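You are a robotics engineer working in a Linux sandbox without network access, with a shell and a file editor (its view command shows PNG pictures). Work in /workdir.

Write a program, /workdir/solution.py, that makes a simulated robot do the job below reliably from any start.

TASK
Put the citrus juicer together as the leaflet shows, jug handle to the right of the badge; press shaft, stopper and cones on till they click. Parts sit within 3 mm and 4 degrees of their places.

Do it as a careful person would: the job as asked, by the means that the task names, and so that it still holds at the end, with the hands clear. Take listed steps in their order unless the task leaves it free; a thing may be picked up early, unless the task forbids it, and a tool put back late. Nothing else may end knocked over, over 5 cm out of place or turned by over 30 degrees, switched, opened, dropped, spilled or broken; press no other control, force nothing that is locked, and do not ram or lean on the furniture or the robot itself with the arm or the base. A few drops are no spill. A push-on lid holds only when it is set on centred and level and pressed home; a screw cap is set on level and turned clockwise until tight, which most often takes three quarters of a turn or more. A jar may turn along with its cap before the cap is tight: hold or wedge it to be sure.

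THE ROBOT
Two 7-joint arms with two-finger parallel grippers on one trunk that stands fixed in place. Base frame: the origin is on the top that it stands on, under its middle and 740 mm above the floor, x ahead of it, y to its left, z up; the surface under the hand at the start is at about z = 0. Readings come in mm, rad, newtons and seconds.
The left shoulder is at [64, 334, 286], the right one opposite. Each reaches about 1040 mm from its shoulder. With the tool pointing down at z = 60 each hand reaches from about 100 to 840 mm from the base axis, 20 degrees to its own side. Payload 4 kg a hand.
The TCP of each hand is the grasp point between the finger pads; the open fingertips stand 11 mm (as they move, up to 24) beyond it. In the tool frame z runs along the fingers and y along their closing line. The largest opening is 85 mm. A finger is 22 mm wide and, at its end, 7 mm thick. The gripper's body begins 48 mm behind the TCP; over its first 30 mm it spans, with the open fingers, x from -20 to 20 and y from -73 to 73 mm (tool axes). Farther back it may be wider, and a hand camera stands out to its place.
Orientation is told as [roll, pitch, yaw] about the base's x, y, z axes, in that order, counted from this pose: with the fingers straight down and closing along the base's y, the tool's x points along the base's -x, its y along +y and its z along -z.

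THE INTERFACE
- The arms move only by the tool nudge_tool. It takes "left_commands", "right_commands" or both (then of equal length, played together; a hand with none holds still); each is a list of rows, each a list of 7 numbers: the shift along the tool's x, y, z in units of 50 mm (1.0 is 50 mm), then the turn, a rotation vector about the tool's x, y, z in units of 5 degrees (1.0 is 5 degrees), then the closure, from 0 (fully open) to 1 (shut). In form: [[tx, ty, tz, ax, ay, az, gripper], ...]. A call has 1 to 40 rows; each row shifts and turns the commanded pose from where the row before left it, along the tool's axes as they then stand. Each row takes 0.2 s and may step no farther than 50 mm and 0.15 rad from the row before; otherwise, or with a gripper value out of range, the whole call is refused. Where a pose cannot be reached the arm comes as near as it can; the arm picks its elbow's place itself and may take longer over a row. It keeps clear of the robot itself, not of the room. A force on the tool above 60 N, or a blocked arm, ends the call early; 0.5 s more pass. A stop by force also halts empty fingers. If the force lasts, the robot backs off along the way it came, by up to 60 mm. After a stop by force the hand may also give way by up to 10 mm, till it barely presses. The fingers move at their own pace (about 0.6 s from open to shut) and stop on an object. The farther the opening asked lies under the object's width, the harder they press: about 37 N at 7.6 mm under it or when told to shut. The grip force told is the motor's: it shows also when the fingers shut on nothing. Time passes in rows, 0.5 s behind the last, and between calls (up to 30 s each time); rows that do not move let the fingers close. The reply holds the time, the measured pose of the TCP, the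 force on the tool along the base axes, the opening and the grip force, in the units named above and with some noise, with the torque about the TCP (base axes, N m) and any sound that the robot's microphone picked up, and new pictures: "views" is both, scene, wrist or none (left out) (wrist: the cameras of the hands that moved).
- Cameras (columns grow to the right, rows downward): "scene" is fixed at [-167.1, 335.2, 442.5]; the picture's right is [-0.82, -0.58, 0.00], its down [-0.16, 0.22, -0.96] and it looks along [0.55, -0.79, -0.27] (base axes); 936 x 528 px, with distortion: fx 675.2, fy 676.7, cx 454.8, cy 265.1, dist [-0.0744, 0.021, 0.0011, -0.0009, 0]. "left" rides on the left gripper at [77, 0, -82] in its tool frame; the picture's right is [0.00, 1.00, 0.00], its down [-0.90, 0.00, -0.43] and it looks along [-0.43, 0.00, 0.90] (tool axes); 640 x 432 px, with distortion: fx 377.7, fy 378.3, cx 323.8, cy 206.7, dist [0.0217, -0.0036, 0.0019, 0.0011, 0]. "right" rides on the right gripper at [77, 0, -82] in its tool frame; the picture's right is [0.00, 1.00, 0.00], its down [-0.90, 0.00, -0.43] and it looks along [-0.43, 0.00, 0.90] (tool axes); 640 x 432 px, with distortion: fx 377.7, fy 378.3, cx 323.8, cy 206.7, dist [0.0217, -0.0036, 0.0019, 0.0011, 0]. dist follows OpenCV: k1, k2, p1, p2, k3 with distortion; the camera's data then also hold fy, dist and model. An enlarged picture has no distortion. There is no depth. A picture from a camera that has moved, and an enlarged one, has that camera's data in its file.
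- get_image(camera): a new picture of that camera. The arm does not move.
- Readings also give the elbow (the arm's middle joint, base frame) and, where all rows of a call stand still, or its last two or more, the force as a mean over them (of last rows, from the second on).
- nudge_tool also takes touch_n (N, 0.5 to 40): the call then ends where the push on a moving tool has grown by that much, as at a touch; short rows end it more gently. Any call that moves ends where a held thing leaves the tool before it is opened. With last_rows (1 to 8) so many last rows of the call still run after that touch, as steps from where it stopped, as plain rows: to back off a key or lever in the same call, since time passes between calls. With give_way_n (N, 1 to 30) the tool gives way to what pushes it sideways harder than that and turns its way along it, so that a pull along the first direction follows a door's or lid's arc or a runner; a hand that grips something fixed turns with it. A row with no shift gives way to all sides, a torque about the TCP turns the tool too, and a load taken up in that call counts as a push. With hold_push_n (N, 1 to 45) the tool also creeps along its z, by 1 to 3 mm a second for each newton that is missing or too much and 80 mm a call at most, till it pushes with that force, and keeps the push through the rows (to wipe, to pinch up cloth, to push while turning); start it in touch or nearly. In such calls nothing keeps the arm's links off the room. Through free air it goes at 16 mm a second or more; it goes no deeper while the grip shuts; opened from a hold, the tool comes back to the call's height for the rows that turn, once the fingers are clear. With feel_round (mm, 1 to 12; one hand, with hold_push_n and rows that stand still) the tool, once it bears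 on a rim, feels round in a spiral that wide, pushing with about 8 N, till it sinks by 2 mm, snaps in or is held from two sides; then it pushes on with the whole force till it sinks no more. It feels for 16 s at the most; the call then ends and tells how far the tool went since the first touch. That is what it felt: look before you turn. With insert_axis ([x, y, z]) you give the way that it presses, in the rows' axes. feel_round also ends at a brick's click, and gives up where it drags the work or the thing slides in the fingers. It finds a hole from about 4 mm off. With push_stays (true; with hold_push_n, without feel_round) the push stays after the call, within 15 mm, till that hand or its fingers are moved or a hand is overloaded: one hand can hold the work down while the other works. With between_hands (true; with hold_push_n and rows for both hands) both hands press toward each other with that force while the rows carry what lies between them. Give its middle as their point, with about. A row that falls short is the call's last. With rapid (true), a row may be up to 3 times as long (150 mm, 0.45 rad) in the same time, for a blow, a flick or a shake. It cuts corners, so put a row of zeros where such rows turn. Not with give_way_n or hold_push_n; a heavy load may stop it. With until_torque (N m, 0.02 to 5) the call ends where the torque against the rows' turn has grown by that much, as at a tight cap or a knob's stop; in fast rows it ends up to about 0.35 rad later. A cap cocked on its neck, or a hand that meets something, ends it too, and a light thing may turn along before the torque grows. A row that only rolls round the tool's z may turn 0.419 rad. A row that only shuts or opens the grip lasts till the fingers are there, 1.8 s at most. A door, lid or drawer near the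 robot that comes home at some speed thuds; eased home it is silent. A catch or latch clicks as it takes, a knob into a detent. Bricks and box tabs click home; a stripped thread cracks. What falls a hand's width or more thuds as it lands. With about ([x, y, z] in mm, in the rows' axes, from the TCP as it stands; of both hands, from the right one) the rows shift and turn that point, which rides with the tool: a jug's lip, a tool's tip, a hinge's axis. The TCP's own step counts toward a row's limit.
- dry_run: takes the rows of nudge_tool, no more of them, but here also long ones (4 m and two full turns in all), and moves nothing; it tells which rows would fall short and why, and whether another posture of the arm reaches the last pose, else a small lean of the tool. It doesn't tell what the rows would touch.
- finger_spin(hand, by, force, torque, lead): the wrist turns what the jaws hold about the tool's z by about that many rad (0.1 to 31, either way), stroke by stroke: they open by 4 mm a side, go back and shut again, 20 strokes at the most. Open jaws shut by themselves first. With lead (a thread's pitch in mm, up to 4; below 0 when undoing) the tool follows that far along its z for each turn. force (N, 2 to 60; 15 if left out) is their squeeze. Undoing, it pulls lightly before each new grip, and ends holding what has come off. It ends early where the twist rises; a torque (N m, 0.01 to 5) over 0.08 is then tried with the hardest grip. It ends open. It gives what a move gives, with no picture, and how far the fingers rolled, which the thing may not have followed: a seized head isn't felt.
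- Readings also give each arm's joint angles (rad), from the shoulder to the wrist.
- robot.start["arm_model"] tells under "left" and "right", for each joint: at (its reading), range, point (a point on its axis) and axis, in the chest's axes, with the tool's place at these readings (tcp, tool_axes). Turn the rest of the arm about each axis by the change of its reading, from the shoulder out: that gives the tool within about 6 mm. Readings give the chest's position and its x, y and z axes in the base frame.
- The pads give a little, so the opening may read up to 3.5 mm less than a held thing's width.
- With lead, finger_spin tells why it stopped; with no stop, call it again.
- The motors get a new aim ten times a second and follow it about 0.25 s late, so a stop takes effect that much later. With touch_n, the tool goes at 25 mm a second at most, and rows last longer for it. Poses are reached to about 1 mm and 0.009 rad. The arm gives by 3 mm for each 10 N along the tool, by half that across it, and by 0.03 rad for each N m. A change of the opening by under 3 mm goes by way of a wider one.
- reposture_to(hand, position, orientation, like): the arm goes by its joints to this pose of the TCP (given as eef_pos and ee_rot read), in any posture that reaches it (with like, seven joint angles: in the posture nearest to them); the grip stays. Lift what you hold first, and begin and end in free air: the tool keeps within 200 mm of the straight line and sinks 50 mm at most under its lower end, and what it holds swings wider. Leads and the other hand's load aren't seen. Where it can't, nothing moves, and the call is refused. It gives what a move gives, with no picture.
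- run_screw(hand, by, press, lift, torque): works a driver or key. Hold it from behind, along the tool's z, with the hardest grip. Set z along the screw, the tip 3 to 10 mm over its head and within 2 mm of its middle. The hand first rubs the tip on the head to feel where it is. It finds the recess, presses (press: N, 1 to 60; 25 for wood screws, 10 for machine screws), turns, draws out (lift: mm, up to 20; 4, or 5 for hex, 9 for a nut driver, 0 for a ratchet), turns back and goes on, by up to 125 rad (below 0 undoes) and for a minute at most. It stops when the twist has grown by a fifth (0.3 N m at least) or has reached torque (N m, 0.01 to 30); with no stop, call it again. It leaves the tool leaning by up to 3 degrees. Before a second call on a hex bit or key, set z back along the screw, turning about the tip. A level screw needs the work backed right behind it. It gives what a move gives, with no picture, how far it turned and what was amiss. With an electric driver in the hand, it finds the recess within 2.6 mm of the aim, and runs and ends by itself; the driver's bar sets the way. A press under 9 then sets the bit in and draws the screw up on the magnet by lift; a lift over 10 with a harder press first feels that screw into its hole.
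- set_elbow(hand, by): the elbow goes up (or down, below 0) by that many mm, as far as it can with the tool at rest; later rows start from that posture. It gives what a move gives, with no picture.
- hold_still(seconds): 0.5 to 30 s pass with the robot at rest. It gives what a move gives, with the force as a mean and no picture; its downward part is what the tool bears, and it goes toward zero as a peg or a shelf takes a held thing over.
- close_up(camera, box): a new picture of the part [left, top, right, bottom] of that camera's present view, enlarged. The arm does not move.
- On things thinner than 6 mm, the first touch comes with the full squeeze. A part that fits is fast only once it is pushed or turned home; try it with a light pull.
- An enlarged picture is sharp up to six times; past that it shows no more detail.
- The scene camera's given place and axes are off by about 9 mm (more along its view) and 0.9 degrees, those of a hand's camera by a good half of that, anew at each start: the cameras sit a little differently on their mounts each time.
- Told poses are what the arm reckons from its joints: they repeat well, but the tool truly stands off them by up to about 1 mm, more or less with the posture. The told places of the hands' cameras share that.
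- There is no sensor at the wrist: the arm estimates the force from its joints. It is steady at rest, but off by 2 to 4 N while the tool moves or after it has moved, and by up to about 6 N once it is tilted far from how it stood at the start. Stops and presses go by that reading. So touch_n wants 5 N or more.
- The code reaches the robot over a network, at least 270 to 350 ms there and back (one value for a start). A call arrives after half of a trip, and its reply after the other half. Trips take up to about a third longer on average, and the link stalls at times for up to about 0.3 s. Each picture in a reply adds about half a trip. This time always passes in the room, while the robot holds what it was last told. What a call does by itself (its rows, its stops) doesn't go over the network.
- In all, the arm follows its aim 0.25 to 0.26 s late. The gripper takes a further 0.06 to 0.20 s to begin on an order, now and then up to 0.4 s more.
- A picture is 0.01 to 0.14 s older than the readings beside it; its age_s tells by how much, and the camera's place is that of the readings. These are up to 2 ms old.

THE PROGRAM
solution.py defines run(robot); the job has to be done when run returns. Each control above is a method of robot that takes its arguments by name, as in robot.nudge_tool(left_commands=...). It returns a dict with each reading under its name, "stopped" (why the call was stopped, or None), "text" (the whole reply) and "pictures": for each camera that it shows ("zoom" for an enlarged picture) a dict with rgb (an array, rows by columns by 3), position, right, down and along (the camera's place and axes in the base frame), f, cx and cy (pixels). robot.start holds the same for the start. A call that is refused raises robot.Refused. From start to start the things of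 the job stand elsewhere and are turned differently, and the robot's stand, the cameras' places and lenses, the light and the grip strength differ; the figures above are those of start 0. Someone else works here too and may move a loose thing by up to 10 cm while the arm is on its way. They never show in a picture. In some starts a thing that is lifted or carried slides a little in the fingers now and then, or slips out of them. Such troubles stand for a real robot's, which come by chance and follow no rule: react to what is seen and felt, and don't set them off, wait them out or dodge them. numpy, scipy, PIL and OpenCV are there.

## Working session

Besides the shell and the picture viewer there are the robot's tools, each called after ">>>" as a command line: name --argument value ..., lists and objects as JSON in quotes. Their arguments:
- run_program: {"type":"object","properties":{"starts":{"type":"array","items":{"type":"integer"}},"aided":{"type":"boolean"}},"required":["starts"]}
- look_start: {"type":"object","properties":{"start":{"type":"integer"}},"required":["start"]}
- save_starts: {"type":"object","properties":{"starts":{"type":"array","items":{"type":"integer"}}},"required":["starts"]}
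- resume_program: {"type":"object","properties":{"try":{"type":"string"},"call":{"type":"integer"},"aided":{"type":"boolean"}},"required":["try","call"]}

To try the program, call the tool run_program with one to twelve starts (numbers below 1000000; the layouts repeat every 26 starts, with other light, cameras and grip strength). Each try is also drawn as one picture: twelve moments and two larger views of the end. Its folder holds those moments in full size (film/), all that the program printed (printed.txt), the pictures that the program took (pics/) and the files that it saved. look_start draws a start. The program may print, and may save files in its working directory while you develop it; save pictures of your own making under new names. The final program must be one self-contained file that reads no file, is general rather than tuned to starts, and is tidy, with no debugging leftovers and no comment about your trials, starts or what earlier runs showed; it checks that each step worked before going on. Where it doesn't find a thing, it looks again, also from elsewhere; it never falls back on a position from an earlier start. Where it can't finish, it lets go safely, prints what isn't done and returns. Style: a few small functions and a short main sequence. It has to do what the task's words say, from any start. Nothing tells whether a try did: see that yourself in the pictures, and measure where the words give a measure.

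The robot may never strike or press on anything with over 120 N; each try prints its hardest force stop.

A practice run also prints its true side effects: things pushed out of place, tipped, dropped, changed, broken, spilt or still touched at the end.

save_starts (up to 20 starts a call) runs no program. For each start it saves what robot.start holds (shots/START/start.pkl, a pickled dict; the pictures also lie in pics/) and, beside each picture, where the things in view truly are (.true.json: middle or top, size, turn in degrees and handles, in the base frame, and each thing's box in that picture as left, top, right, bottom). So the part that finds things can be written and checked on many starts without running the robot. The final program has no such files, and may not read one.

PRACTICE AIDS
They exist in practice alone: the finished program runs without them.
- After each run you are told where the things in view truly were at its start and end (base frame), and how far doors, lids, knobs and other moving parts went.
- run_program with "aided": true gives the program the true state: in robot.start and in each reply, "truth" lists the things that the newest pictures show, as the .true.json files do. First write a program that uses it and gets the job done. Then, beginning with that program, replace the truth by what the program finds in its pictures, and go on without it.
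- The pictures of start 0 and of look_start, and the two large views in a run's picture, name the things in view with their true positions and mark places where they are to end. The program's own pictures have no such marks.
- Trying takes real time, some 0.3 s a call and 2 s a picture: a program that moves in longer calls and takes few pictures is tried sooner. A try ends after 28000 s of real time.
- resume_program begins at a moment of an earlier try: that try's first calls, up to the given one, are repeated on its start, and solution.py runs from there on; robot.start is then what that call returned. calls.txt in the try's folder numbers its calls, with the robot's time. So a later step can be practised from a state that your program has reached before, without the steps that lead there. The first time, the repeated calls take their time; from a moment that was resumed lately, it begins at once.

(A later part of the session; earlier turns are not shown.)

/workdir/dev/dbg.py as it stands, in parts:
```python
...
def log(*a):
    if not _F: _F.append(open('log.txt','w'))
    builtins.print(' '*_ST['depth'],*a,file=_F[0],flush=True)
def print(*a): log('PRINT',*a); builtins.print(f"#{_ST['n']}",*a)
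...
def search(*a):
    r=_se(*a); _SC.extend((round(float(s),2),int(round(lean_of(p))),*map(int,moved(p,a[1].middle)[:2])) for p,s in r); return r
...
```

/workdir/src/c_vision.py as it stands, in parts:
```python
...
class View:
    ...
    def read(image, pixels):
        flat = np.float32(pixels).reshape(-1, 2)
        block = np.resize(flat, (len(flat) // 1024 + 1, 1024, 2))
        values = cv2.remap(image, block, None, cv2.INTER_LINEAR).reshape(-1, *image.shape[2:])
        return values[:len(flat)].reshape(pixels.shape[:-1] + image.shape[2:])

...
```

View /workdir/dev/v.png

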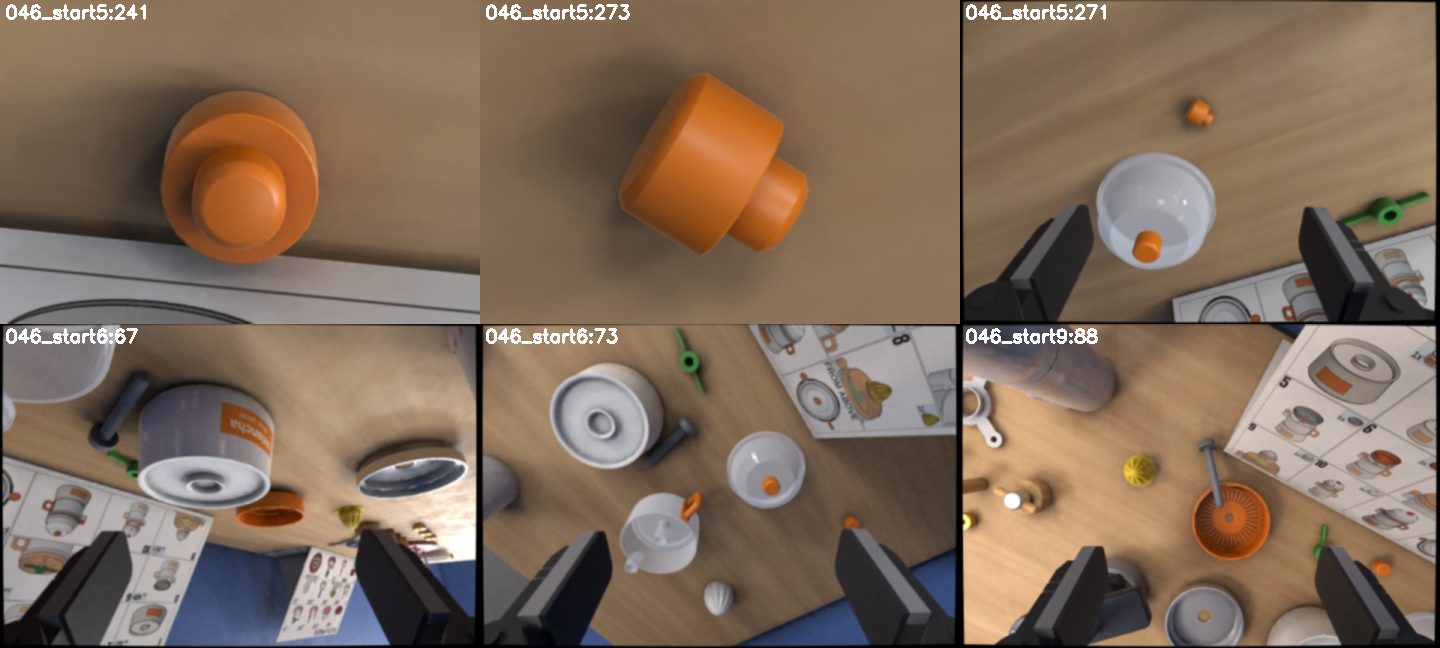

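```bash
cd /workdir && python - <<'E'
import re,glob,collections,numpy as np
D=collections.defaultdict(list)
for f in glob.glob('runs/02[79]_*/log.txt'):
    L=open(f).read().split('\n'); inpick=False; seen=set()
    for l in L:
        if '> pick' in l: inpick=True; k=0
        elif re.search(r'> (insert|set_down|free_hand)',l): inpick=False
        m=re.search(r'fit v(\d+) ([a-z ]+) \[.*sup ([\d.]+) e ([-\d.]+)',l)
        if m and inpick and m[1] not in seen:
            seen.add(m[1]); D[m[2].split()[0]+m[2].split()[-1],k].append(round(float(m[3])*float(m[4]),2)); k+=1
for k in sorted(D): print(k,sorted(D[k])[:4],np.median(D[k]))
E
grep -h 'take_stock.* base' runs/046*/log.txt | sed 's/  */ /g' | cut -c1-75 | awk '{print $3, $(NF-4),$(NF-3),$(NF-2)}' | tr '\n' ';' | cut -c1-600
```

```text
('driveshaft', 0) [0.73, 0.76, 0.76, 0.78] 0.79
('driveshaft', 1) [0.77, 0.78, 0.78, 0.8] 0.81
('driveshaft', 2) [0.64, 0.65, 0.66, 0.7] 0.7
('dustcover', 0) [0.74, 0.75, 0.77, 0.79] 0.76
('dustcover', 1) [0.69, 0.72, 0.74, 0.75] 0.73
('dustcover', 2) [0.62, 0.62, 0.64, 0.66] 0.63
('finesieve', 0) [0.85, 0.85, 0.86, 0.88] 0.88
('finesieve', 1) [0.03, 0.76, 0.82, 0.82] 0.82
('finesieve', 2) [0.58, 0.6, 0.62, 0.67] 0.645
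('juicejug', 0) [0.51, 0.56, 0.57, 0.59] 0.62
('juicejug', 1) [-0.0, 0.57, 0.6, 0.64] 0.645
('juicejug', 2) [0.31, 0.42, 0.47, 0.53] 0.56
('largecone', 0) [0.72, 0.77, 0.81, 0.83] 0.79
('largecone', 1) [0.6, 0.61, 0.71, 0.73] 0.6599999999999999
('largecone', 2) [0.43, 0.47, 0.49, 0.52] 0.48
('pulpstrainer', 0) [0.85, 0.85, 0.86, 0.87] 0.875
('pulpstrainer', 1) [0.78, 0.8, 0.81, 0.81] 0.855
('pulpstrainer', 2) [0.52, 0.54, 0.54, 0.57] 0.65
('pulpwiper', 0) [0.56, 0.63, 0.77, 0.78] 0.79
('pulpwiper', 1) [0.73, 0.75, 0.76, 0.76] 0.79
('pulpwiper', 2) [0.62, 0.62, 0.62, 0.63] 0.64
('smallcone', 0) [0.74, 0.74, 0.76, 0.77] 0.77
('smallcone', 1) [0.69, 0.75, 0.78, 0.79] 0.79
('smallcone', 2) [0.51, 0.52, 0.54, 0.55] 0.55
('spoutstopper', 0) [0.32, 0.32, 0.74, 0.81] 0.82
('spoutstopper', 1) [0.04, 0.05, 0.81, 0.82] 0.85
('spoutstopper', 2) [0.61, 0.63, 0.67, 0.68] 0.68
True t0.0/0 [(0.84, 0,;True t0.0/0 [(0.93, 0,;False ] y0.2 t0.0/0;True [(0.85, 0, 189,;True [(0.85, 0, 189,;True t0.0/0 [(0.68, 0,;True t0.0/0 [(0.69, 0,;True t0.0/0 [(0.69, 0,;True [(0.69, 0, 192,;True t0.0/0 [(0.67, 0,;True t0.0/0 [(0.88, 0,;True t0.0/0 [(0.89, 0,;True t0.0/0 [(0.79, 0,;True t0.0/0 [(0.83, 0,;True t0.0/0 [(0.86, 0,;True t0.0/0 [(0.83, 0,;True t0.0/0 [(0.79, 0,;False t0.0/0 [(0.23, 0,;False t0.0/0 [(0.23, 0,;False t0.0/0 [(0.23, 0,;False t0.0/0 [(0.22, 0,;False t0.0/0 [(0.23, 0,;True t0.0/0 [(0.83, 0,;True t0.0/0 [(0.88, 0,;False t0.0/0 [(0.27, 0,;False t0.0/0 [(0.34, 0,;True
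```

```bash
cd /workdir && wc -l src/*.py && cat dev/mk.sh && cat src/a_head.py src/b_shapes.py
```

```text
   88 src/a_head.py
  159 src/b_shapes.py
  280 src/c_vision.py
  138 src/d_arm.py
  130 src/e_bench.py
  141 src/f_find.py
  351 src/g_job.py
 1287 total
#!/bin/bash
# builds solution.py from src + the given development files
cd /workdir; cat src/[a-y]_*.py "$@" > solution.py; python -m py_compile solution.py
"""Puts the citrus juicer together, part by part, with the two hand cameras.

Lengths are in mm and turns in degrees, joint angles in rad; a pose is a 4 x 4 matrix in the base frame.
"""
from dataclasses import dataclass, replace
from functools import cached_property
from itertools import product

import cv2
import numpy as np
from numpy.linalg import inv, norm
from scipy.optimize import least_squares
from scipy.spatial.distance import cdist
from scipy.spatial.transform import Rotation


class Setback(Exception):
    """A step did not work."""


# ---------------------------------------------------------------- poses

def shift(x=0.0, y=0.0, z=0.0):
    pose = np.eye(4)
    pose[:3, 3] = x, y, z
    return pose


def turn(x=0.0, y=0.0, z=0.0):
    pose = np.eye(4)
    pose[:3, :3] = cv2.Rodrigues(np.radians([x, y, z], dtype=float))[0]
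    return pose


def nudged(change):
    return shift(*change[:3]) @ turn(*change[3:])


def moved(pose, points):
    return np.asarray(points) @ pose[:3, :3].T + pose[:3, 3]


def turn_of(pose):
    return Rotation.from_matrix(pose[:3, :3]).as_rotvec(degrees=True)


def change_between(pose, other):
    """The shift and the turn, in the pose's axes, that lead to the other pose."""
    change = inv(pose) @ other
    return np.r_[change[:3, 3], turn_of(change)]


def is_near(pose, other, mm, degrees):
    change = change_between(pose, other)
    return norm(change[:3]) < mm and norm(change[3:]) < degrees


def heading(vector):
    return np.degrees(np.arctan2(vector[1], vector[0]))


def lean_of(pose):
    return np.degrees(np.arccos(np.clip(pose[2, 2], -1, 1)))


def is_fallen(pose):
    return lean_of(pose) > 20


def wrapped(angle, period=360):
    return (angle + period / 2) % period - period / 2


def unit(vectors):
    return vectors / np.maximum(norm(vectors, axis=-1, keepdims=True), 1e-9)


def grid(xs, ys, zs=(0,)):
    return np.stack(np.meshgrid(xs, ys, zs, indexing="ij"), -1).reshape(-1, 3).astype(float)


def span(reach, step):
    return np.arange(-reach, reach + step / 2, step)


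DOWN = turn(y=180)


# ---------------------------------------------------------------- the parts

class Turned:
    """A solid of revolution of one colour. Its (radius, height) profile runs anticlockwise;
    at the `blunt` heights its corners show no edge."""
    CELL = 0.25

    def __init__(self, colour, profile, place=shift(), blunt=()):
        self.colour, self.profile, self.place, self.blunt = colour, np.array(profile, float), place, blunt
        self.section = np.zeros((self.profile.max(0)[::-1] / self.CELL + 3).astype(int), np.uint8)
        cv2.fillPoly(self.section, [np.int32(np.round(self.profile / self.CELL + (0, 1)))], 1)
        self.section = cv2.erode(self.section, np.ones((3, 3)))
        self.hull = np.vstack([self.ring(r, z, 13) for r, z in cv2.convexHull(np.float32(profile))[:, 0] if r])

    def holds(self, points):
        x, y, z = np.moveaxis(moved(inv(self.place), points) / self.CELL, -1, 0)
        rows, columns = self.section.shape
        return self.section[np.clip(z + 1.5, 0, rows - 1).astype(int),
                            np.clip(np.hypot(x, y) + 0.5, 0, columns - 1).astype(int)] > 0

    def filling(self, count):
        """Points spread through the solid."""
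        cells = np.argwhere(self.section)
        z, r = cells[np.linspace(0, len(cells) - 1, count).astype(int)].T * self.CELL
        angle = 2.4 * np.arange(count)
        return moved(self.place, np.c_[r * np.cos(angle), r * np.sin(angle), z])

    def ring(self, r, z, count):
        angle = np.linspace(0, 2 * np.pi, count)
        return moved(self.place, np.c_[r * np.cos(angle), r * np.sin(angle), np.full(count, z)])

    def lines(self, eye):
        """Its sharp rings, and its outline as seen from the eye."""
        eye = moved(inv(self.place), eye)
        for (r, z), (r2, z2) in zip(self.profile, np.roll(self.profile, -1, 0)):
            if r and z not in self.blunt:
                yield self.ring(r, z, int(np.clip(3 * r, 24, 80)))
            facing = (r + (r2 - r) / (z2 - z) * (eye[2] - z)) / (norm(eye[:2]) + 1e-9) if z2 > z else 1
            for side in (-1, 1) if abs(facing) < 0.9 else ():
                angle = np.arctan2(eye[1], eye[0]) + side * np.arccos(facing)
                ends = np.outer([r, r2], [np.cos(angle), np.sin(angle), 0]) + np.outer([z, z2], [0, 0, 1])
                yield moved(self.place, np.linspace(*ends, 2 + int((z2 - z) / 2)))


class Shape:
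    """Turned solids, and coloured patches (grids of points) that show how the part is turned."""

    def __init__(self, *solids, patches=()):
        self.solids, self.patches = solids, patches
        centred = tuple(s for s in solids if norm(s.place[:2, 2:]) < 1e-6)
        self.core = self if centred == solids and not patches else Shape(*centred)
        self.pieces = [s.hull for s in solids] + [p.reshape(-1, 3) for _, p in patches]
        self.hull = np.vstack(self.pieces)
        self.radius, self.top = norm(self.hull[:, :2], axis=1).max(), self.hull[:, 2].max()
        self.middle = np.array([0, 0, self.top / 2])
        self.colours = [(s.colour, s.filling(40)) for s in solids] + [(c, p.reshape(-1, 3)) for c, p in patches]

    def topped(self, other, place):
        """This shape with the other one on it."""
        solids = [(s, s.place) for s in self.solids] + [(s, place @ s.place) for s in other.solids]
        return Shape(*(Turned("mixed", s.profile, at, s.blunt) for s, at in solids), patches=self.patches)

    def lying(self, tilt):
        """The pose in which it lies on the table at this tilt, with its middle over the origin."""
        pose = turn(y=tilt) @ shift(*-self.middle)
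        return shift(z=-moved(pose, self.hull)[:, 2].min()) @ pose

    def drums(self, pose):
        """Drums that cover the shape. A drum is an upright cylinder (x, y, z, radius, half height, padding)."""
        if is_fallen(pose):
            return np.array([[*point, 4, 4, 0] for point in moved(pose, np.vstack([self.hull, self.colours[0][1]]))])
        outer = [p for p in self.pieces if norm(p[:, :2], axis=1).max() > self.core.radius + 1]
        pieces = [moved(pose, p) for p in [s.hull for s in self.core.solids] + outer]
        middles = [(p.min(0) + p.max(0)) / 2 for p in pieces]
        return np.array([[*m, norm((p - m)[:, :2], axis=1).max(), np.ptp(p[:, 2]) / 2, 0] for p, m in zip(pieces, middles)])

    def hides(self, points, eye):
        rays = points[:, None] + unit(eye - points)[:, None] * np.arange(1, 140, 1.5)[:, None]
        return np.any([solid.holds(rays).any(1) for solid in self.solids], 0)

    def edges(self, eye):
        """Points on the edges that the eye sees, and the edges' directions."""
        lines = [line for solid in self.solids for line in solid.lines(eye)]
        lines += [line for _, p in self.patches for line in (p[0], p[-1], p[:, 0], p[:, -1])]
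        points = np.vstack([(line[1:] + line[:-1]) / 2 for line in lines])
        ways = unit(np.vstack([np.diff(line, axis=0) for line in lines]))
        seen = ~self.hides(points, eye)
        return points[seen], ways[seen]


@dataclass(eq=False)
class Part:
    name: str
    shape: Shape
    seat: tuple = (0, 0, 0)     # where its foot belongs, in the frame of the juicer's base
    onto: "Part" = None         # the part that it has to be lined up with
    entry: float = 0            # how far above its seat it is free of the juicer
    width: float = 0            # between the fingers
    tips: float = 0             # height of the fingertips over its foot
    rim: float = 0              # radius of the wall by which a wide part is held
    lean: float = 48            # how far the hand may lean to take it
    clicks: bool = False
    period: float = 0           # turn after which it looks the same; 0 for a round part
    falls: tuple = ()           # the tilts at which it lies when it has tipped over


def badge():
    angle, z = np.meshgrid(np.radians(span(30, 3)), np.linspace(20.3, 48.7, 15))
    r = 69.9 - 0.115 * z
    return np.dstack([r * np.sin(angle), -r * np.cos(angle), z])


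def blade(side):
    return grid(side * np.linspace(14, 45, 16), span(1.9, 1.9), [9]).reshape(16, 3, 3)


SPOUT = -77
BASE = Part("juicer base", Shape(
    Turned("grey", [(0, 0), (67, 0), (69, 4), (62, 64), (61.9, 70), (57.8, 70), (56.6, 68), (56.6, 62), (19, 62),
                    (19, 70), (15.6, 70), (14.7, 68.5), (14.7, 62), (0, 62)], blunt=(0, 64, 68, 68.5, 62)),
    patches=[("orange", badge())]), period=360)
SHAFT = Part("drive shaft", Shape(
    Turned("grey", [(0, 0), (12.5, 0), (14, 1.5), (14, 11.4), (6, 12), (6, 101.8), (4.1, 104), (0, 104)],
           blunt=(0, 12))),
    (0, 0, 62), BASE, entry=8, width=12, tips=74, clicks=True, falls=(95,))
JUG = Part("juice jug", Shape(
    Turned("grey", [(6.8, 12), (50.5, 12), (50.5, 0), (55.5, 0), (55.5, 11), (60, 11.5), (60, 70), (57, 70),
                    (57, 15), (10.6, 15), (10.6, 60), (6.8, 60)], blunt=(11,)),
    Turned("grey", [(0, 36), (11, 36), (11, 61), (7.8, 61), (7, 43), (0, 43)], shift(SPOUT), blunt=(43,)),
    Turned("orange", [(0, 66), (6, 66), (6, 86), (0, 86)], shift(z=59) @ turn(y=90), blunt=(66, 86))),
    (0, 0, 62), SHAFT, entry=104, width=21, tips=40, lean=24, period=360)
STOPPER = Part("spout stopper", Shape(
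    Turned("orange", [(0, 0), (5, 0), (6.3, 1.5), (6.3, 7), (11, 7.5), (11, 20.3), (9.6, 22), (0, 22)], blunt=(0, 7))),
    (SPOUT, 0, 116), JUG, entry=7, width=22, tips=9.5, clicks=True, falls=(90, 180))
SIEVE = Part("fine juice sieve", Shape(
    Turned("grey", [(11.6, 0), (55.5, 0), (55.5, 12.9), (62.8, 13), (62.8, 26.7), (60, 27), (60, 15.4), (53, 15.5),
                    (53, 2.4), (11.6, 2.5)], blunt=(12.9, 15.4, 2.4))),
    (0, 0, 119), JUG, entry=47, width=3, tips=17, rim=61.4, lean=24)
STRAINER = Part("pulp strainer", Shape(
    Turned("orange", [(7.6, 0), (51.5, 0), (51.5, 6.9), (58.8, 7), (58.8, 33.8), (55.8, 33.8), (55.8, 9.9),
                      (48.8, 10), (48.8, 2.4), (7.6, 2.5)], blunt=(6.9, 9.9, 2.4))),
    (0, 0, 127), SIEVE, entry=39, width=3, tips=21.5, rim=57.3, lean=24)
WIPER = Part("pulp wiper", Shape(
    Turned("green", [(6.6, 0), (13, 0), (13, 16), (6.6, 16)]), patches=[("green", blade(-1)), ("green", blade(1))]),
    (0, 0, 130), SHAFT, entry=36, width=26, tips=3, period=180)
SMALL_CONE = Part("small reamer cone", Shape(
    Turned("yellow", [(0, 0), (26, 0), (26, 2.6), (21, 3), (21, 13), (17, 24), (10.5, 34), (3.5, 39.5), (0, 40)],
           blunt=(3, 24, 34, 39.5))),
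    (0, 0, 147), SHAFT, entry=19, width=42, tips=4.5, clicks=True, falls=(113,))
LARGE_CONE = Part("large reamer cone", Shape(
    Turned("grey", [(0, 0), (29, 0), (29, 13), (26.5, 26), (20, 39), (6, 52), (0, 53)], blunt=(26, 39, 52))),
    (0, 0, 150), SMALL_CONE, entry=37, width=58, tips=2, clicks=True, falls=(101,))
COVER = Part("dust cover", Shape(
    Turned("grey", [(0, 0), (62.8, 0), (62.8, 8), (59.5, 9), (55, 35), (49, 44), (36, 55), (0, 55)], blunt=(9, 35, 44)),
    Turned("orange", [(0, 55), (11.7, 55), (11.7, 71.5), (10.4, 73), (0, 73)])),
    (0, 0, 155), STRAINER, entry=48, width=23, tips=57.5)
STEPS = [SHAFT, JUG, STOPPER, SIEVE, STRAINER, WIPER, SMALL_CONE, LARGE_CONE, COVER]
```

```bash
cd /workdir && cat src/c_vision.py src/d_arm.py
```

```text
# ---------------------------------------------------------------- seeing

# Log ratios red/green and green/blue, less those of the table top.
TINTS = [("wood", 0, 0), ("grey", -0.16, -0.22), ("grey", -0.27, -0.45), ("blue", -0.47, -0.68),
         ("orange", 0.3, 0.12), ("orange", 0.42, 0.65), ("yellow", -0.02, 0.8), ("green", -0.55, 0.25),
         ("red", 0.5, -0.27)]
LEAFLET_SLOPE = 0.52
MOUNT = shift(77, 0, -82) @ turn(y=-25.49) @ turn(z=90)
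IN_PLACE = np.zeros((1, 3))


def fingertips(opening):
    """How far the fingertips stand beyond the TCP."""
    return np.sqrt(57 ** 2 - (opening / 2 - 5.5) ** 2) - 32.8


class View:
    """A picture of a hand camera, with the pose of the tool when it was taken."""

    def __init__(self, picture, arm):
        self.arm, self.tool, self.opening = arm, arm.pose.copy(), arm.opening
        axes = np.c_[picture["right"], picture["down"], picture["along"]]
        self.tool[:3, :3] = Rotation.from_matrix(axes).as_matrix() @ MOUNT[:3, :3].T
        self.focal = np.array([picture["f"], picture.get("fy", picture["f"])])
        self.centre = np.array([picture["cx"], picture["cy"]])
        rgb = np.ascontiguousarray(picture["rgb"])
        if "dist" in picture:
            matrix = np.vstack([np.c_[np.diag(self.focal), self.centre], [0, 0, 1]])
            rgb = cv2.undistort(rgb, matrix, np.array(picture["dist"], float))
        self.size = np.array(rgb.shape[1::-1])
        self.rgb = cv2.GaussianBlur(rgb.astype(np.float32), (0, 0), 0.9)

    @property
    def camera(self):
        return self.tool @ self.arm.mount

    @property
    def eye(self):
        return self.camera[:3, 3]

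    def project(self, points):
        local = moved(inv(self.camera), points)
        return local[..., :2] / np.maximum(local[..., 2:], 1) * self.focal + self.centre

    def scale(self, point):
        """Pixels to the mm."""
        return self.focal[0] / max(moved(inv(self.camera), point)[2], 50)

    def across(self, points, ways):
        """The pixels of edge points, and the edges' normals there."""
        pixels = self.project(points)
        return pixels, unit(self.project(points + 0.1 * ways) - pixels)[..., ::-1] * (1, -1)

    @staticmethod
    def read(image, pixels):
        flat = np.float32(pixels).reshape(-1, 2)
        block = np.resize(flat, (len(flat) // 1024 + 1, 1024, 2))
        values = cv2.remap(image, block, None, cv2.INTER_LINEAR).reshape(-1, *image.shape[2:])
        return values[:len(flat)].reshape(pixels.shape[:-1] + image.shape[2:])

    @cached_property
    def free(self):
        """1 where no finger is in the picture."""
        mask = np.pad(np.ones(self.size[::-1] - 8, np.float32), 4)
        inner, tip = self.opening / 2, fingertips(self.opening)
        for side, (x, y, front, back) in product((-1, 1), ((12, 9, 1.5, -42), (13, 14, -8, -50), (20, 45, -36, -70))):
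            corners = grid((-x, x), (side * (inner - 1), side * (inner + y)), (tip + front, tip + back))
            cv2.fillConvexPoly(mask, cv2.convexHull(np.int32(self.project(moved(self.tool, corners)))), 0)
        return mask

    @cached_property
    def masks(self):
        """For each colour, 1 where the picture shows it."""
        tint = -np.diff(np.log(self.rgb + 6), axis=2)
        wood = tint[(np.abs(tint - (0.21, 0.3)) < (0.11, 0.16)).all(2)]
        tint -= np.median(wood, 0) if len(wood) > 10000 else (0.21, 0.3)
        nearest = np.argmin([((tint - t[1:]) ** 2).sum(2) for t in TINTS], 0)
        names = np.array([t[0] for t in TINTS])
        return {name: (names == name)[nearest] * self.free for name in names} | {"mixed": (nearest > 0) * self.free}

    @cached_property
    def grain(self):
        """The direction of the edges, as a doubled angle whose length is 1 on a clear edge."""
        image = np.log(self.rgb + 15)
        x, y = (cv2.Sobel(image, -1, *d, scale=1 / 8) for d in ((1, 0), (0, 1)))
        tensor = np.dstack([(x * x - y * y).sum(2), (2 * x * y).sum(2), (x * x + y * y).sum(2)])
        tensor = cv2.GaussianBlur(tensor, (0, 0), self.focal[0] / 600)
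        return tensor[..., :2] / (tensor[..., 2:] + 4e-4) * self.free[..., None]


def seen_edges(view, shape, pose, others=()):
    """The shape's edges that neither it nor one of the other (shape, pose) hides."""
    points, ways = shape.edges(moved(inv(pose), view.eye))
    for other, place in others:
        seen = ~other.hides(moved(inv(place) @ pose, points), moved(inv(place), view.eye))
        points, ways = points[seen], ways[seen]
    return points, ways


def match_edges(view, shape, pose, reach, others=()):
    """Pairs model edge points with picture edges up to `reach` mm away; also gives the share that found one."""
    points, ways = seen_edges(view, shape, pose, others)
    pixels, normals = view.across(moved(pose, points), ways @ pose[:3, :3].T)
    before_fingers = (moved(inv(view.tool) @ pose, points) * (1, 0, -1) > (13, -1, -35)).all(1)
    inside = ((pixels > 6) & (pixels < view.size - 6)).all(1)
    keep = inside & (before_fingers | (view.read(view.free, pixels) > 0.9))
    points, pixels, normals = points[keep], pixels[keep], normals[keep]
    width = max(reach * view.scale(moved(pose, shape.middle)), 1.8)
    steps = np.linspace(-width, width, 41)
    line = pixels[:, None] + steps[:, None] * normals[:, None]
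    ahead = normals[:, None, ::-1] * (1.5, -1.5)
    rise = norm(sum(view.read(view.rgb, line + k * ahead + normals[:, None])
                    - view.read(view.rgb, line + k * ahead - normals[:, None]) for k in (-1, 0, 1)), axis=2) / 3
    peaks = (rise[:, 1:-1] >= rise[:, :-2]) & (rise[:, 1:-1] >= rise[:, 2:]) & (rise[:, 1:-1] > 3)
    best = (peaks * rise[:, 1:-1] * np.exp(-(steps[1:-1] / width) ** 2)).argmax(1) + 1
    found = peaks.any(1)
    return points[found], (pixels + steps[best, None] * normals)[found], normals[found], found.sum() / max(len(found), 25)


def misfit(view, pose, points, pixels, normals):
    return ((view.project(moved(pose, points)) - pixels) * normals).sum(1)


def fit(view, shape, pose, frame, spread, others=()):
    """Draws the shape onto the picture's edges. It may shift and turn in `frame` by about `spread`."""
    def placed(x):
        return frame @ nudged(x * spread) @ inv(frame) @ pose

    x, spread, support = np.zeros(6), np.array(spread, float), 0
    for reach in (2, 1.3, 0.9, 0.6, 0.6):
        *pairs, support = match_edges(view, shape, placed(x), reach, others)
        scale = max(0.4 * reach * view.scale(pose[:3, 3]), 0.6)
        x = least_squares(lambda x: np.r_[softened(misfit(view, placed(x), *pairs) / scale), 2 * x], x, max_nfev=8).x
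    return placed(x), support


def softened(errors):
    return np.sign(errors) * np.sqrt(np.log1p(errors ** 2))


def colour_match(view, colours, pose, shifts):
    """For each shift of the pose: the share of the right colour, and the share that is in view."""
    right, seen = [], []
    for colour, points in colours:
        pixels = view.project(moved(pose, points) + shifts[:, None])
        seen.append(view.read(view.free, pixels).mean(1))
        right.append(view.read(view.masks[colour], pixels).mean(1))
    return np.sum(right, 0) / (np.sum(seen, 0) + 1e-6), np.mean(seen, 0)


def edge_match(view, shape, pose, shifts, others=()):
    """For each shift of the pose: how well the picture's edges run along the shape's, up to 1."""
    points, ways = seen_edges(view, shape, pose, others)
    pixels, normals = view.across(moved(pose, points[::2]) + shifts[:, None], ways[::2] @ pose[:3, :3].T)
    x, y = np.moveaxis(normals, -1, 0)
    agree = (view.read(view.grain, pixels) * np.stack([x * x - y * y, 2 * x * y], -1)).sum((1, 2))
    return agree / np.maximum(view.read(view.free, pixels).sum(1), 0.35 * len(points) + 1)


def track(view, shape, pose, shifts, spread, others=(), turns=(0,)):
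    """Fits the shape, beginning with the shift and the turn about the vertical that suit the picture best."""
    middle = shift(*moved(pose, shape.middle))
    poses = [middle @ turn(z=angle) @ inv(middle) @ pose for angle in turns]
    scores = np.array([edge_match(view, shape, pose, shifts, others) for pose in poses])
    pose = shift(*shifts[scores.max(0).argmax()]) @ poses[scores.max(1).argmax()]
    return fit(view, shape, pose, shift(*pose[:3, 3]), spread, others)


def swivel(view, shape, pose):
    return track(view, shape, pose, IN_PLACE, (1, 1, 0, 0, 0, 2), turns=span(21, 0.75))[0]


def trust(view, points):
    """Near views from straight above count the most."""
    rays = view.eye - points
    return unit(rays)[..., 2] ** 4 * (500 / norm(rays, axis=-1)) ** 2


def table_around(view, shape, pose, shifts):
    """For each shift of the pose: the share of bare table just outside the shape's outline."""
    angles, hull = np.arange(14) * np.pi / 7, moved(pose, shape.hull)
    rays = (hull.mean(0) + shifts - view.eye)[:, None]
    ways = unit(np.cross(rays, np.c_[np.cos(angles), np.sin(angles)] @ view.camera[:3, :2].T))
    outermost = (ways @ unit(hull + shifts[:, None] - view.eye).swapaxes(1, 2)).argmax(2)
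    pixels = view.project(hull[outermost] + 7 * ways + shifts[:, None])
    return view.read(view.masks["wood"], pixels).sum(1) / np.maximum(view.read(view.free, pixels).sum(1), 9)


def blob_match(view, shape, pose, shifts):
    """For each shift of the pose: how well colours and outline agree, up to 1, and the view's weight."""
    right, seen = colour_match(view, shape.colours, pose, shifts)
    likely = (right > 0.5) & (seen > 0.6)
    right[likely] *= 0.1 + 0.9 * table_around(view, shape, pose, shifts[likely])
    return right * likely, trust(view, pose[:3, 3] + shifts) * (seen > 0.6) * seen ** 4


def search(views, shape, pose, shifts):
    """Where, among the shifts of the pose, the views show the shape on the table: poses, with scores up to 1."""
    blobs, weights = np.swapaxes([blob_match(view, shape, pose, shifts) for view in views], 0, 1)
    promise = (blobs * np.sqrt(weights / (weights.max(0) + 1e-3))).max(0)
    finds = []
    while len(finds) < 6 and promise.max(initial=0) > 0.2:
        i = promise.argmax()
        promise[norm(shifts - shifts[i], axis=1) < max(shape.radius, 25)] = 0
        near, chosen = shifts[i] + grid(span(15, 1.5), span(15, 1.5)), np.argsort(-weights[:, i])[:4]
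        chosen, there = chosen[weights[chosen, i] > 0], shift(*shifts[i]) @ pose
        scores = np.array([blob_match(views[k], shape, pose, near)[0]
                           * edge_match(views[k], shape, there, near - shifts[i]) for k in chosen])
        votes = weights[chosen, i] * scores.max(1).clip(1e-3)
        finds.append((shift(*near[scores[votes.argmax()].argmax()]) @ pose, votes.sum() / weights[chosen, i].sum()))
    return finds


def facing(views, part, pose):
    """The pose, turned about its axis to where the views show the badge, the handle or a blade; and its share in view."""
    colour, points = part.shape.colours[-1]
    angles = np.arange(0, 360, 3)
    ring = np.array([moved(turn(z=angle), points[::2]) for angle in angles])
    right = seen = 0
    for view in views:
        shown = ~part.shape.core.hides(ring.reshape(-1, 3), moved(inv(pose), view.eye)).reshape(ring.shape[:2])
        pixels = view.project(moved(pose, ring))
        right += (view.read(view.masks[colour], pixels) * shown).mean(1)
        seen += (view.read(view.free, pixels) * shown).mean(1)
    score = right - 0.2 * seen
    offsets = wrapped(angles - angles[score.argmax()])
    weights = np.maximum(score - 0.8 * score.max(), 0) * (np.abs(offsets) < 30) + 1e-9
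    angle = angles[score.argmax()] + np.average(offsets, weights=weights)
    return pose @ turn(z=wrapped(angle, part.period)), right[score.argmax()]


def share_of(views, colour, points):
    """How many of the views that see each point show the colour there, and how many see it."""
    pixels = [view.project(points) for view in views]
    return (sum(view.read(view.masks[colour], p) for view, p in zip(views, pixels)),
            sum(view.read(view.free, p) for view, p in zip(views, pixels)))


def leaflet_match(views, candidates):
    """For each (x, y, heading) of the middle of a leaflet's lower edge: how well the views agree, up to 1."""
    sheet = grid([0], span(200, 25), (10, 35, 110))
    beside = np.r_[grid([0], (-245, -220, 220, 245), (10, 25, 40, 55)), grid((-10, -30), span(200, 25))]
    turns, scores = Rotation.from_euler("z", candidates[:, 2:], degrees=True).as_matrix().swapaxes(1, 2), []
    for colour, points in (("grey", sheet), ("wood", beside)):
        points[:, 0] += LEAFLET_SLOPE * points[:, 2]
        right, seen = share_of(views, colour, points @ turns + (candidates * (1, 1, 0))[:, None])
        scores.append((right + 0.15) / (seen + 0.2))
    return np.hstack(scores).mean(1)


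def find_leaflet(views, base):
    """The pose of the leaflet that stands behind the juicer's base, and its score up to 1."""
    x, y, angle = grid(np.arange(100, 500, 20), span(260, 20), span(70, 7)).T
    spots = (x + 1j * y) * np.exp(1j * np.radians(angle)) + complex(*base[:2, 3])
    candidates = np.c_[spots.real, spots.imag, angle]
    for step in (16, 8, 4, 2):
        leaders = candidates[np.argsort(leaflet_match(views, candidates))[-12:]]
        candidates = np.vstack(leaders[:, None] + step * grid(span(2, 1), span(2, 1), span(0.3, 0.15)))
    scores = leaflet_match(views, candidates)
    x, y, angle = candidates[scores > scores.max() - 0.005].mean(0)
    return shift(x, y) @ turn(z=angle), scores.max()


def fit_mount(arm, shape, sightings):
    """Corrects the camera's place on the hand so that all (view, pose) show the shape at one spot, and gives that."""
    pairs = [match_edges(view, shape, pose, 0.8)[:3] for view, pose in sightings]
    first = shift(*sightings[0][1][:2, 3])

    def misfits(x):
        arm.mount = MOUNT @ nudged(x[:6])
        pose = shift(x[6], x[7]) @ first @ np.diag([1 + x[8] / 100] * 2 + [1, 1])
        return np.concatenate([misfit(view, pose, *pair) / view.scale(pose[:3, 3]) for (view, _), pair in zip(sightings, pairs)])

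    x, spread = np.zeros(9), np.array([4, 4, 4, 0.5, 0.5, 0.5, 30, 30, 0.5])
    for scale in (5, 0.2):
        x = least_squares(lambda x: np.r_[softened(misfits(x) / scale), x / spread], x).x
    arm.mount = MOUNT @ nudged(x[:6])
    return shift(x[6], x[7]) @ first


# ---------------------------------------------------------------- the arms

UPPER_ARM, FOREARM, HAND = 420.8, 314.4, 309.5


def balls(frame, rows):
    """Drums for balls (x, y, z, radius) that are given in the frame."""
    rows = np.array(rows, float)
    return np.c_[moved(frame, rows[:, :3]), np.zeros((len(rows), 2)), rows[:, 3]]


def hand_balls(opening):
    """Balls that cover the fingers, the camera and the wrist."""
    half, tip = opening / 2, fingertips(opening)
    side = [(x, half + 3.5, tip - back, 6) for x in (-6.5, 6.5) for back in (5, 15)]
    side += [(0, half + 6, tip - 28, 12), (0, half + 15, tip - 44, 15), (0, 37 + 0.55 * half, -43 - 0.4 * half, 13),
             (0, 53 + 0.13 * half, -64 - 0.55 * half, 13), (0, 12 + 0.5 * half, -58, 21), (55, 28, -148, 24)]
    middle = [(82, 0, -94, 24), (-35, 0, -110, 22), *((0, 0, z, 43 - z / 60) for z in range(-105, -310, -28))]
    return np.r_[side, np.multiply(side, (1, -1, 1, 1)), middle]


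class Arm:
    """One arm with its gripper and its camera."""

    def __init__(self, robot, side):
        self.robot, self.side, self.mount, self.closure = robot, side, MOUNT, 0.0
        self.shoulder = np.array([60, 330 if side == "left" else -330, 286.0])
        self.signs = np.array((-1, 1, 1, 1, 1, 1, 1) if side == "left" else (1, 1, -1, 1, -1, 1, -1))
        self.load, self.hold = None, None       # the part in the fingers, and its pose in the tool frame
        self.sighted = None
        self.snaps = self.pops = 0              # catches heard closing, and springing open
        self.note(robot.start)
        self.aim, self.home = self.pose, self.aloft(self.bearing(self.pose))

    def note(self, reply):
        position, angles, self.force, self.opening, joints = (
            np.array(reply[f"{self.side}_{key}"]) for key in ("eef_pos", "ee_rot", "ft_force", "width", "joint angles"))
        self.pose = shift(*position) @ turn(*Rotation.from_euler("xyz", angles).as_rotvec(degrees=True)) @ DOWN
        self.joints = joints * self.signs
        return self.listen(reply)

    def listen(self, reply):
        heard = " ".join(line for line in reply["text"].splitlines() if line.startswith("heard"))
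        self.snaps, self.pops = self.snaps + heard.count("snap"), self.pops + heard.count("pop")
        return reply

    def bearing(self, pose):
        return heading(pose[:3, 3] - self.shoulder)

    def distance(self, pose):
        return norm(pose[:2, 3] - self.shoulder[:2])

    def aloft(self, bearing, yaw=180, reach=320):
        """A pose high over the table, with the upper arm about upright."""
        return shift(*self.shoulder[:2]) @ turn(z=bearing) @ shift(reach, 0, 430) @ turn(z=yaw) @ DOWN

    def posture(self, pose):
        """The joint angles that reach the pose with the elbow up, or None."""
        wrist = moved(pose, (0, 0, -HAND)) - self.shoulder
        if not 255 < norm(wrist) < 724:
            return None
        elbow = np.arccos((wrist @ wrist - UPPER_ARM ** 2 - FOREARM ** 2) / (2 * UPPER_ARM * FOREARM))
        swing = np.arctan2(wrist[1], wrist[0])
        lean = np.arctan2(norm(wrist[:2]), wrist[2]) - np.arcsin(FOREARM * np.sin(elbow) / norm(wrist))
        hand = turn(y=-np.degrees(lean + elbow)) @ turn(z=-np.degrees(swing)) @ pose
        twist = wrapped(heading(hand[:, 2]), 180) if abs(hand[1, 2]) > 0.02 else 0
        hand = turn(z=-twist) @ hand
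        joints = np.r_[swing, lean, 0, elbow, np.radians(twist), np.arctan2(*hand[::2, 2]), np.arctan2(*-hand[1, :2])]
        return joints if (np.abs(joints) < (2.2, 2.1, 1, 2.5, 2, 1.98, 2.9)).all() else None

    def drums(self, joints, opening):
        """Drums that cover the forearm, the hand and its load."""
        swing, lean, _, bend, twist, pitch, roll = np.degrees(joints)
        elbow = shift(*self.shoulder) @ turn(z=swing) @ turn(y=lean) @ shift(z=UPPER_ARM) @ turn(y=bend)
        tool = elbow @ shift(z=FOREARM) @ turn(z=twist) @ turn(y=pitch) @ turn(z=roll + 180) @ shift(z=HAND)
        forearm = balls(elbow, [(0, 0, z, 58) for z in np.linspace(0, FOREARM, 6)])
        load = [self.load.shape.drums(tool @ self.hold)] if self.load else []
        return np.vstack([forearm, balls(tool, hand_balls(opening)), *load])

    def raised(self, pose, height, least=0):
        """The pose at that height or above, drawn toward the middle of the arm's range by the least share or as needed."""
        inward = unit((self.shoulder - pose[:3, 3]) * (1, 1, 0)) * (self.distance(pose) - 330)
        poses = (shift(*share * inward) @ shift(z=max(height - pose[2, 3], 0)) @ pose for share in np.linspace(least, 1, 21))
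        return next((p for p in poses if self.posture(p) is not None), pose)

    def travel(self, pose):
        """Goes to the pose by the joints."""
        angles = Rotation.from_matrix((pose @ DOWN)[:3, :3]).as_euler("xyz")
        try:
            reply = self.note(self.robot.reposture_to(hand=self.side, position=pose[:3, 3].tolist(), orientation=angles.tolist(),
                                                      like=(self.posture(pose) * self.signs).tolist()))
        except self.robot.Refused as why:
            raise Setback(why)
        self.aim = pose if is_near(self.pose, pose, 3, 2) else self.pose
        if reply["stopped"]:
            raise Setback(reply["stopped"])

    def play(self, rows, **options):
        commands = [[*map(float, row / np.repeat((50, 5), 3)), self.closure] for row in rows]
        return self.note(self.robot.nudge_tool(**{f"{self.side}_commands": commands}, **options))

    def slide(self, pose, step=20, **options):
        """Goes to the pose in a straight line, `step` mm a row. Tells whether it got there."""
        start, change = self.aim, change_between(self.aim, pose)
        count = int(min(max(norm(change[:3]) / step, norm(change[3:]) / 5), 39)) + 1
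        rows, reached = [], start
        for share in np.arange(1, count + 1) / count:
            row = change_between(reached, start @ nudged(share * change))
            rows.append(np.r_[row[:3].round(1), row[3:].round(2)])      # the robot rounds each row like this
            reached = reached @ nudged(rows[-1])
        arrived = not self.play(rows, **options)["stopped"] and is_near(self.pose, pose, 10, 4)
        if not arrived:
            line = unit((pose - start)[:3, 3])
            pose = shift(*line * (line @ (self.pose - pose)[:3, 3])) @ pose
        self.aim = pose if arrived or is_near(self.pose, pose, 1.5, 1) else self.pose
        return arrived

    def lower(self, pose, force=7):
        """Goes straight down to the pose, slowly enough to stop at a light touch. Tells whether it touched."""
        stages = np.arange(0, max(self.aim[2, 3] - pose[2, 3] - 4, 1), 32)[::-1]
        return not all(self.slide(shift(z=height) @ pose, step=0.9, touch_n=force) for height in stages)

    def grip(self, opening):
        self.closure = float(np.clip(1 - opening / 85, 0, 1))
        self.play(np.zeros((3, 6)))

    def look(self):
        return View(self.listen(self.robot.get_image(camera=self.side))["pictures"][self.side], self)

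    def zoom(self, shape, pose, margin=6):
        """An enlarged picture of the shape."""
        wide = self.robot.start["pictures"][self.side]
        local, size = moved(inv(self.pose @ self.mount) @ pose, shape.hull), np.array(wide["rgb"].shape[1::-1])
        low, high = ((local[:, :2] + m) / local[:, 2:] * wide["f"] + (wide["cx"], wide["cy"]) for m in (-margin, margin))
        box = np.r_[np.clip(low.min(0), 0, size - 40), np.clip(high.max(0), 40, size)]
        return View(self.listen(self.robot.close_up(camera=self.side, box=box.astype(int).tolist()))["pictures"]["zoom"], self)
```

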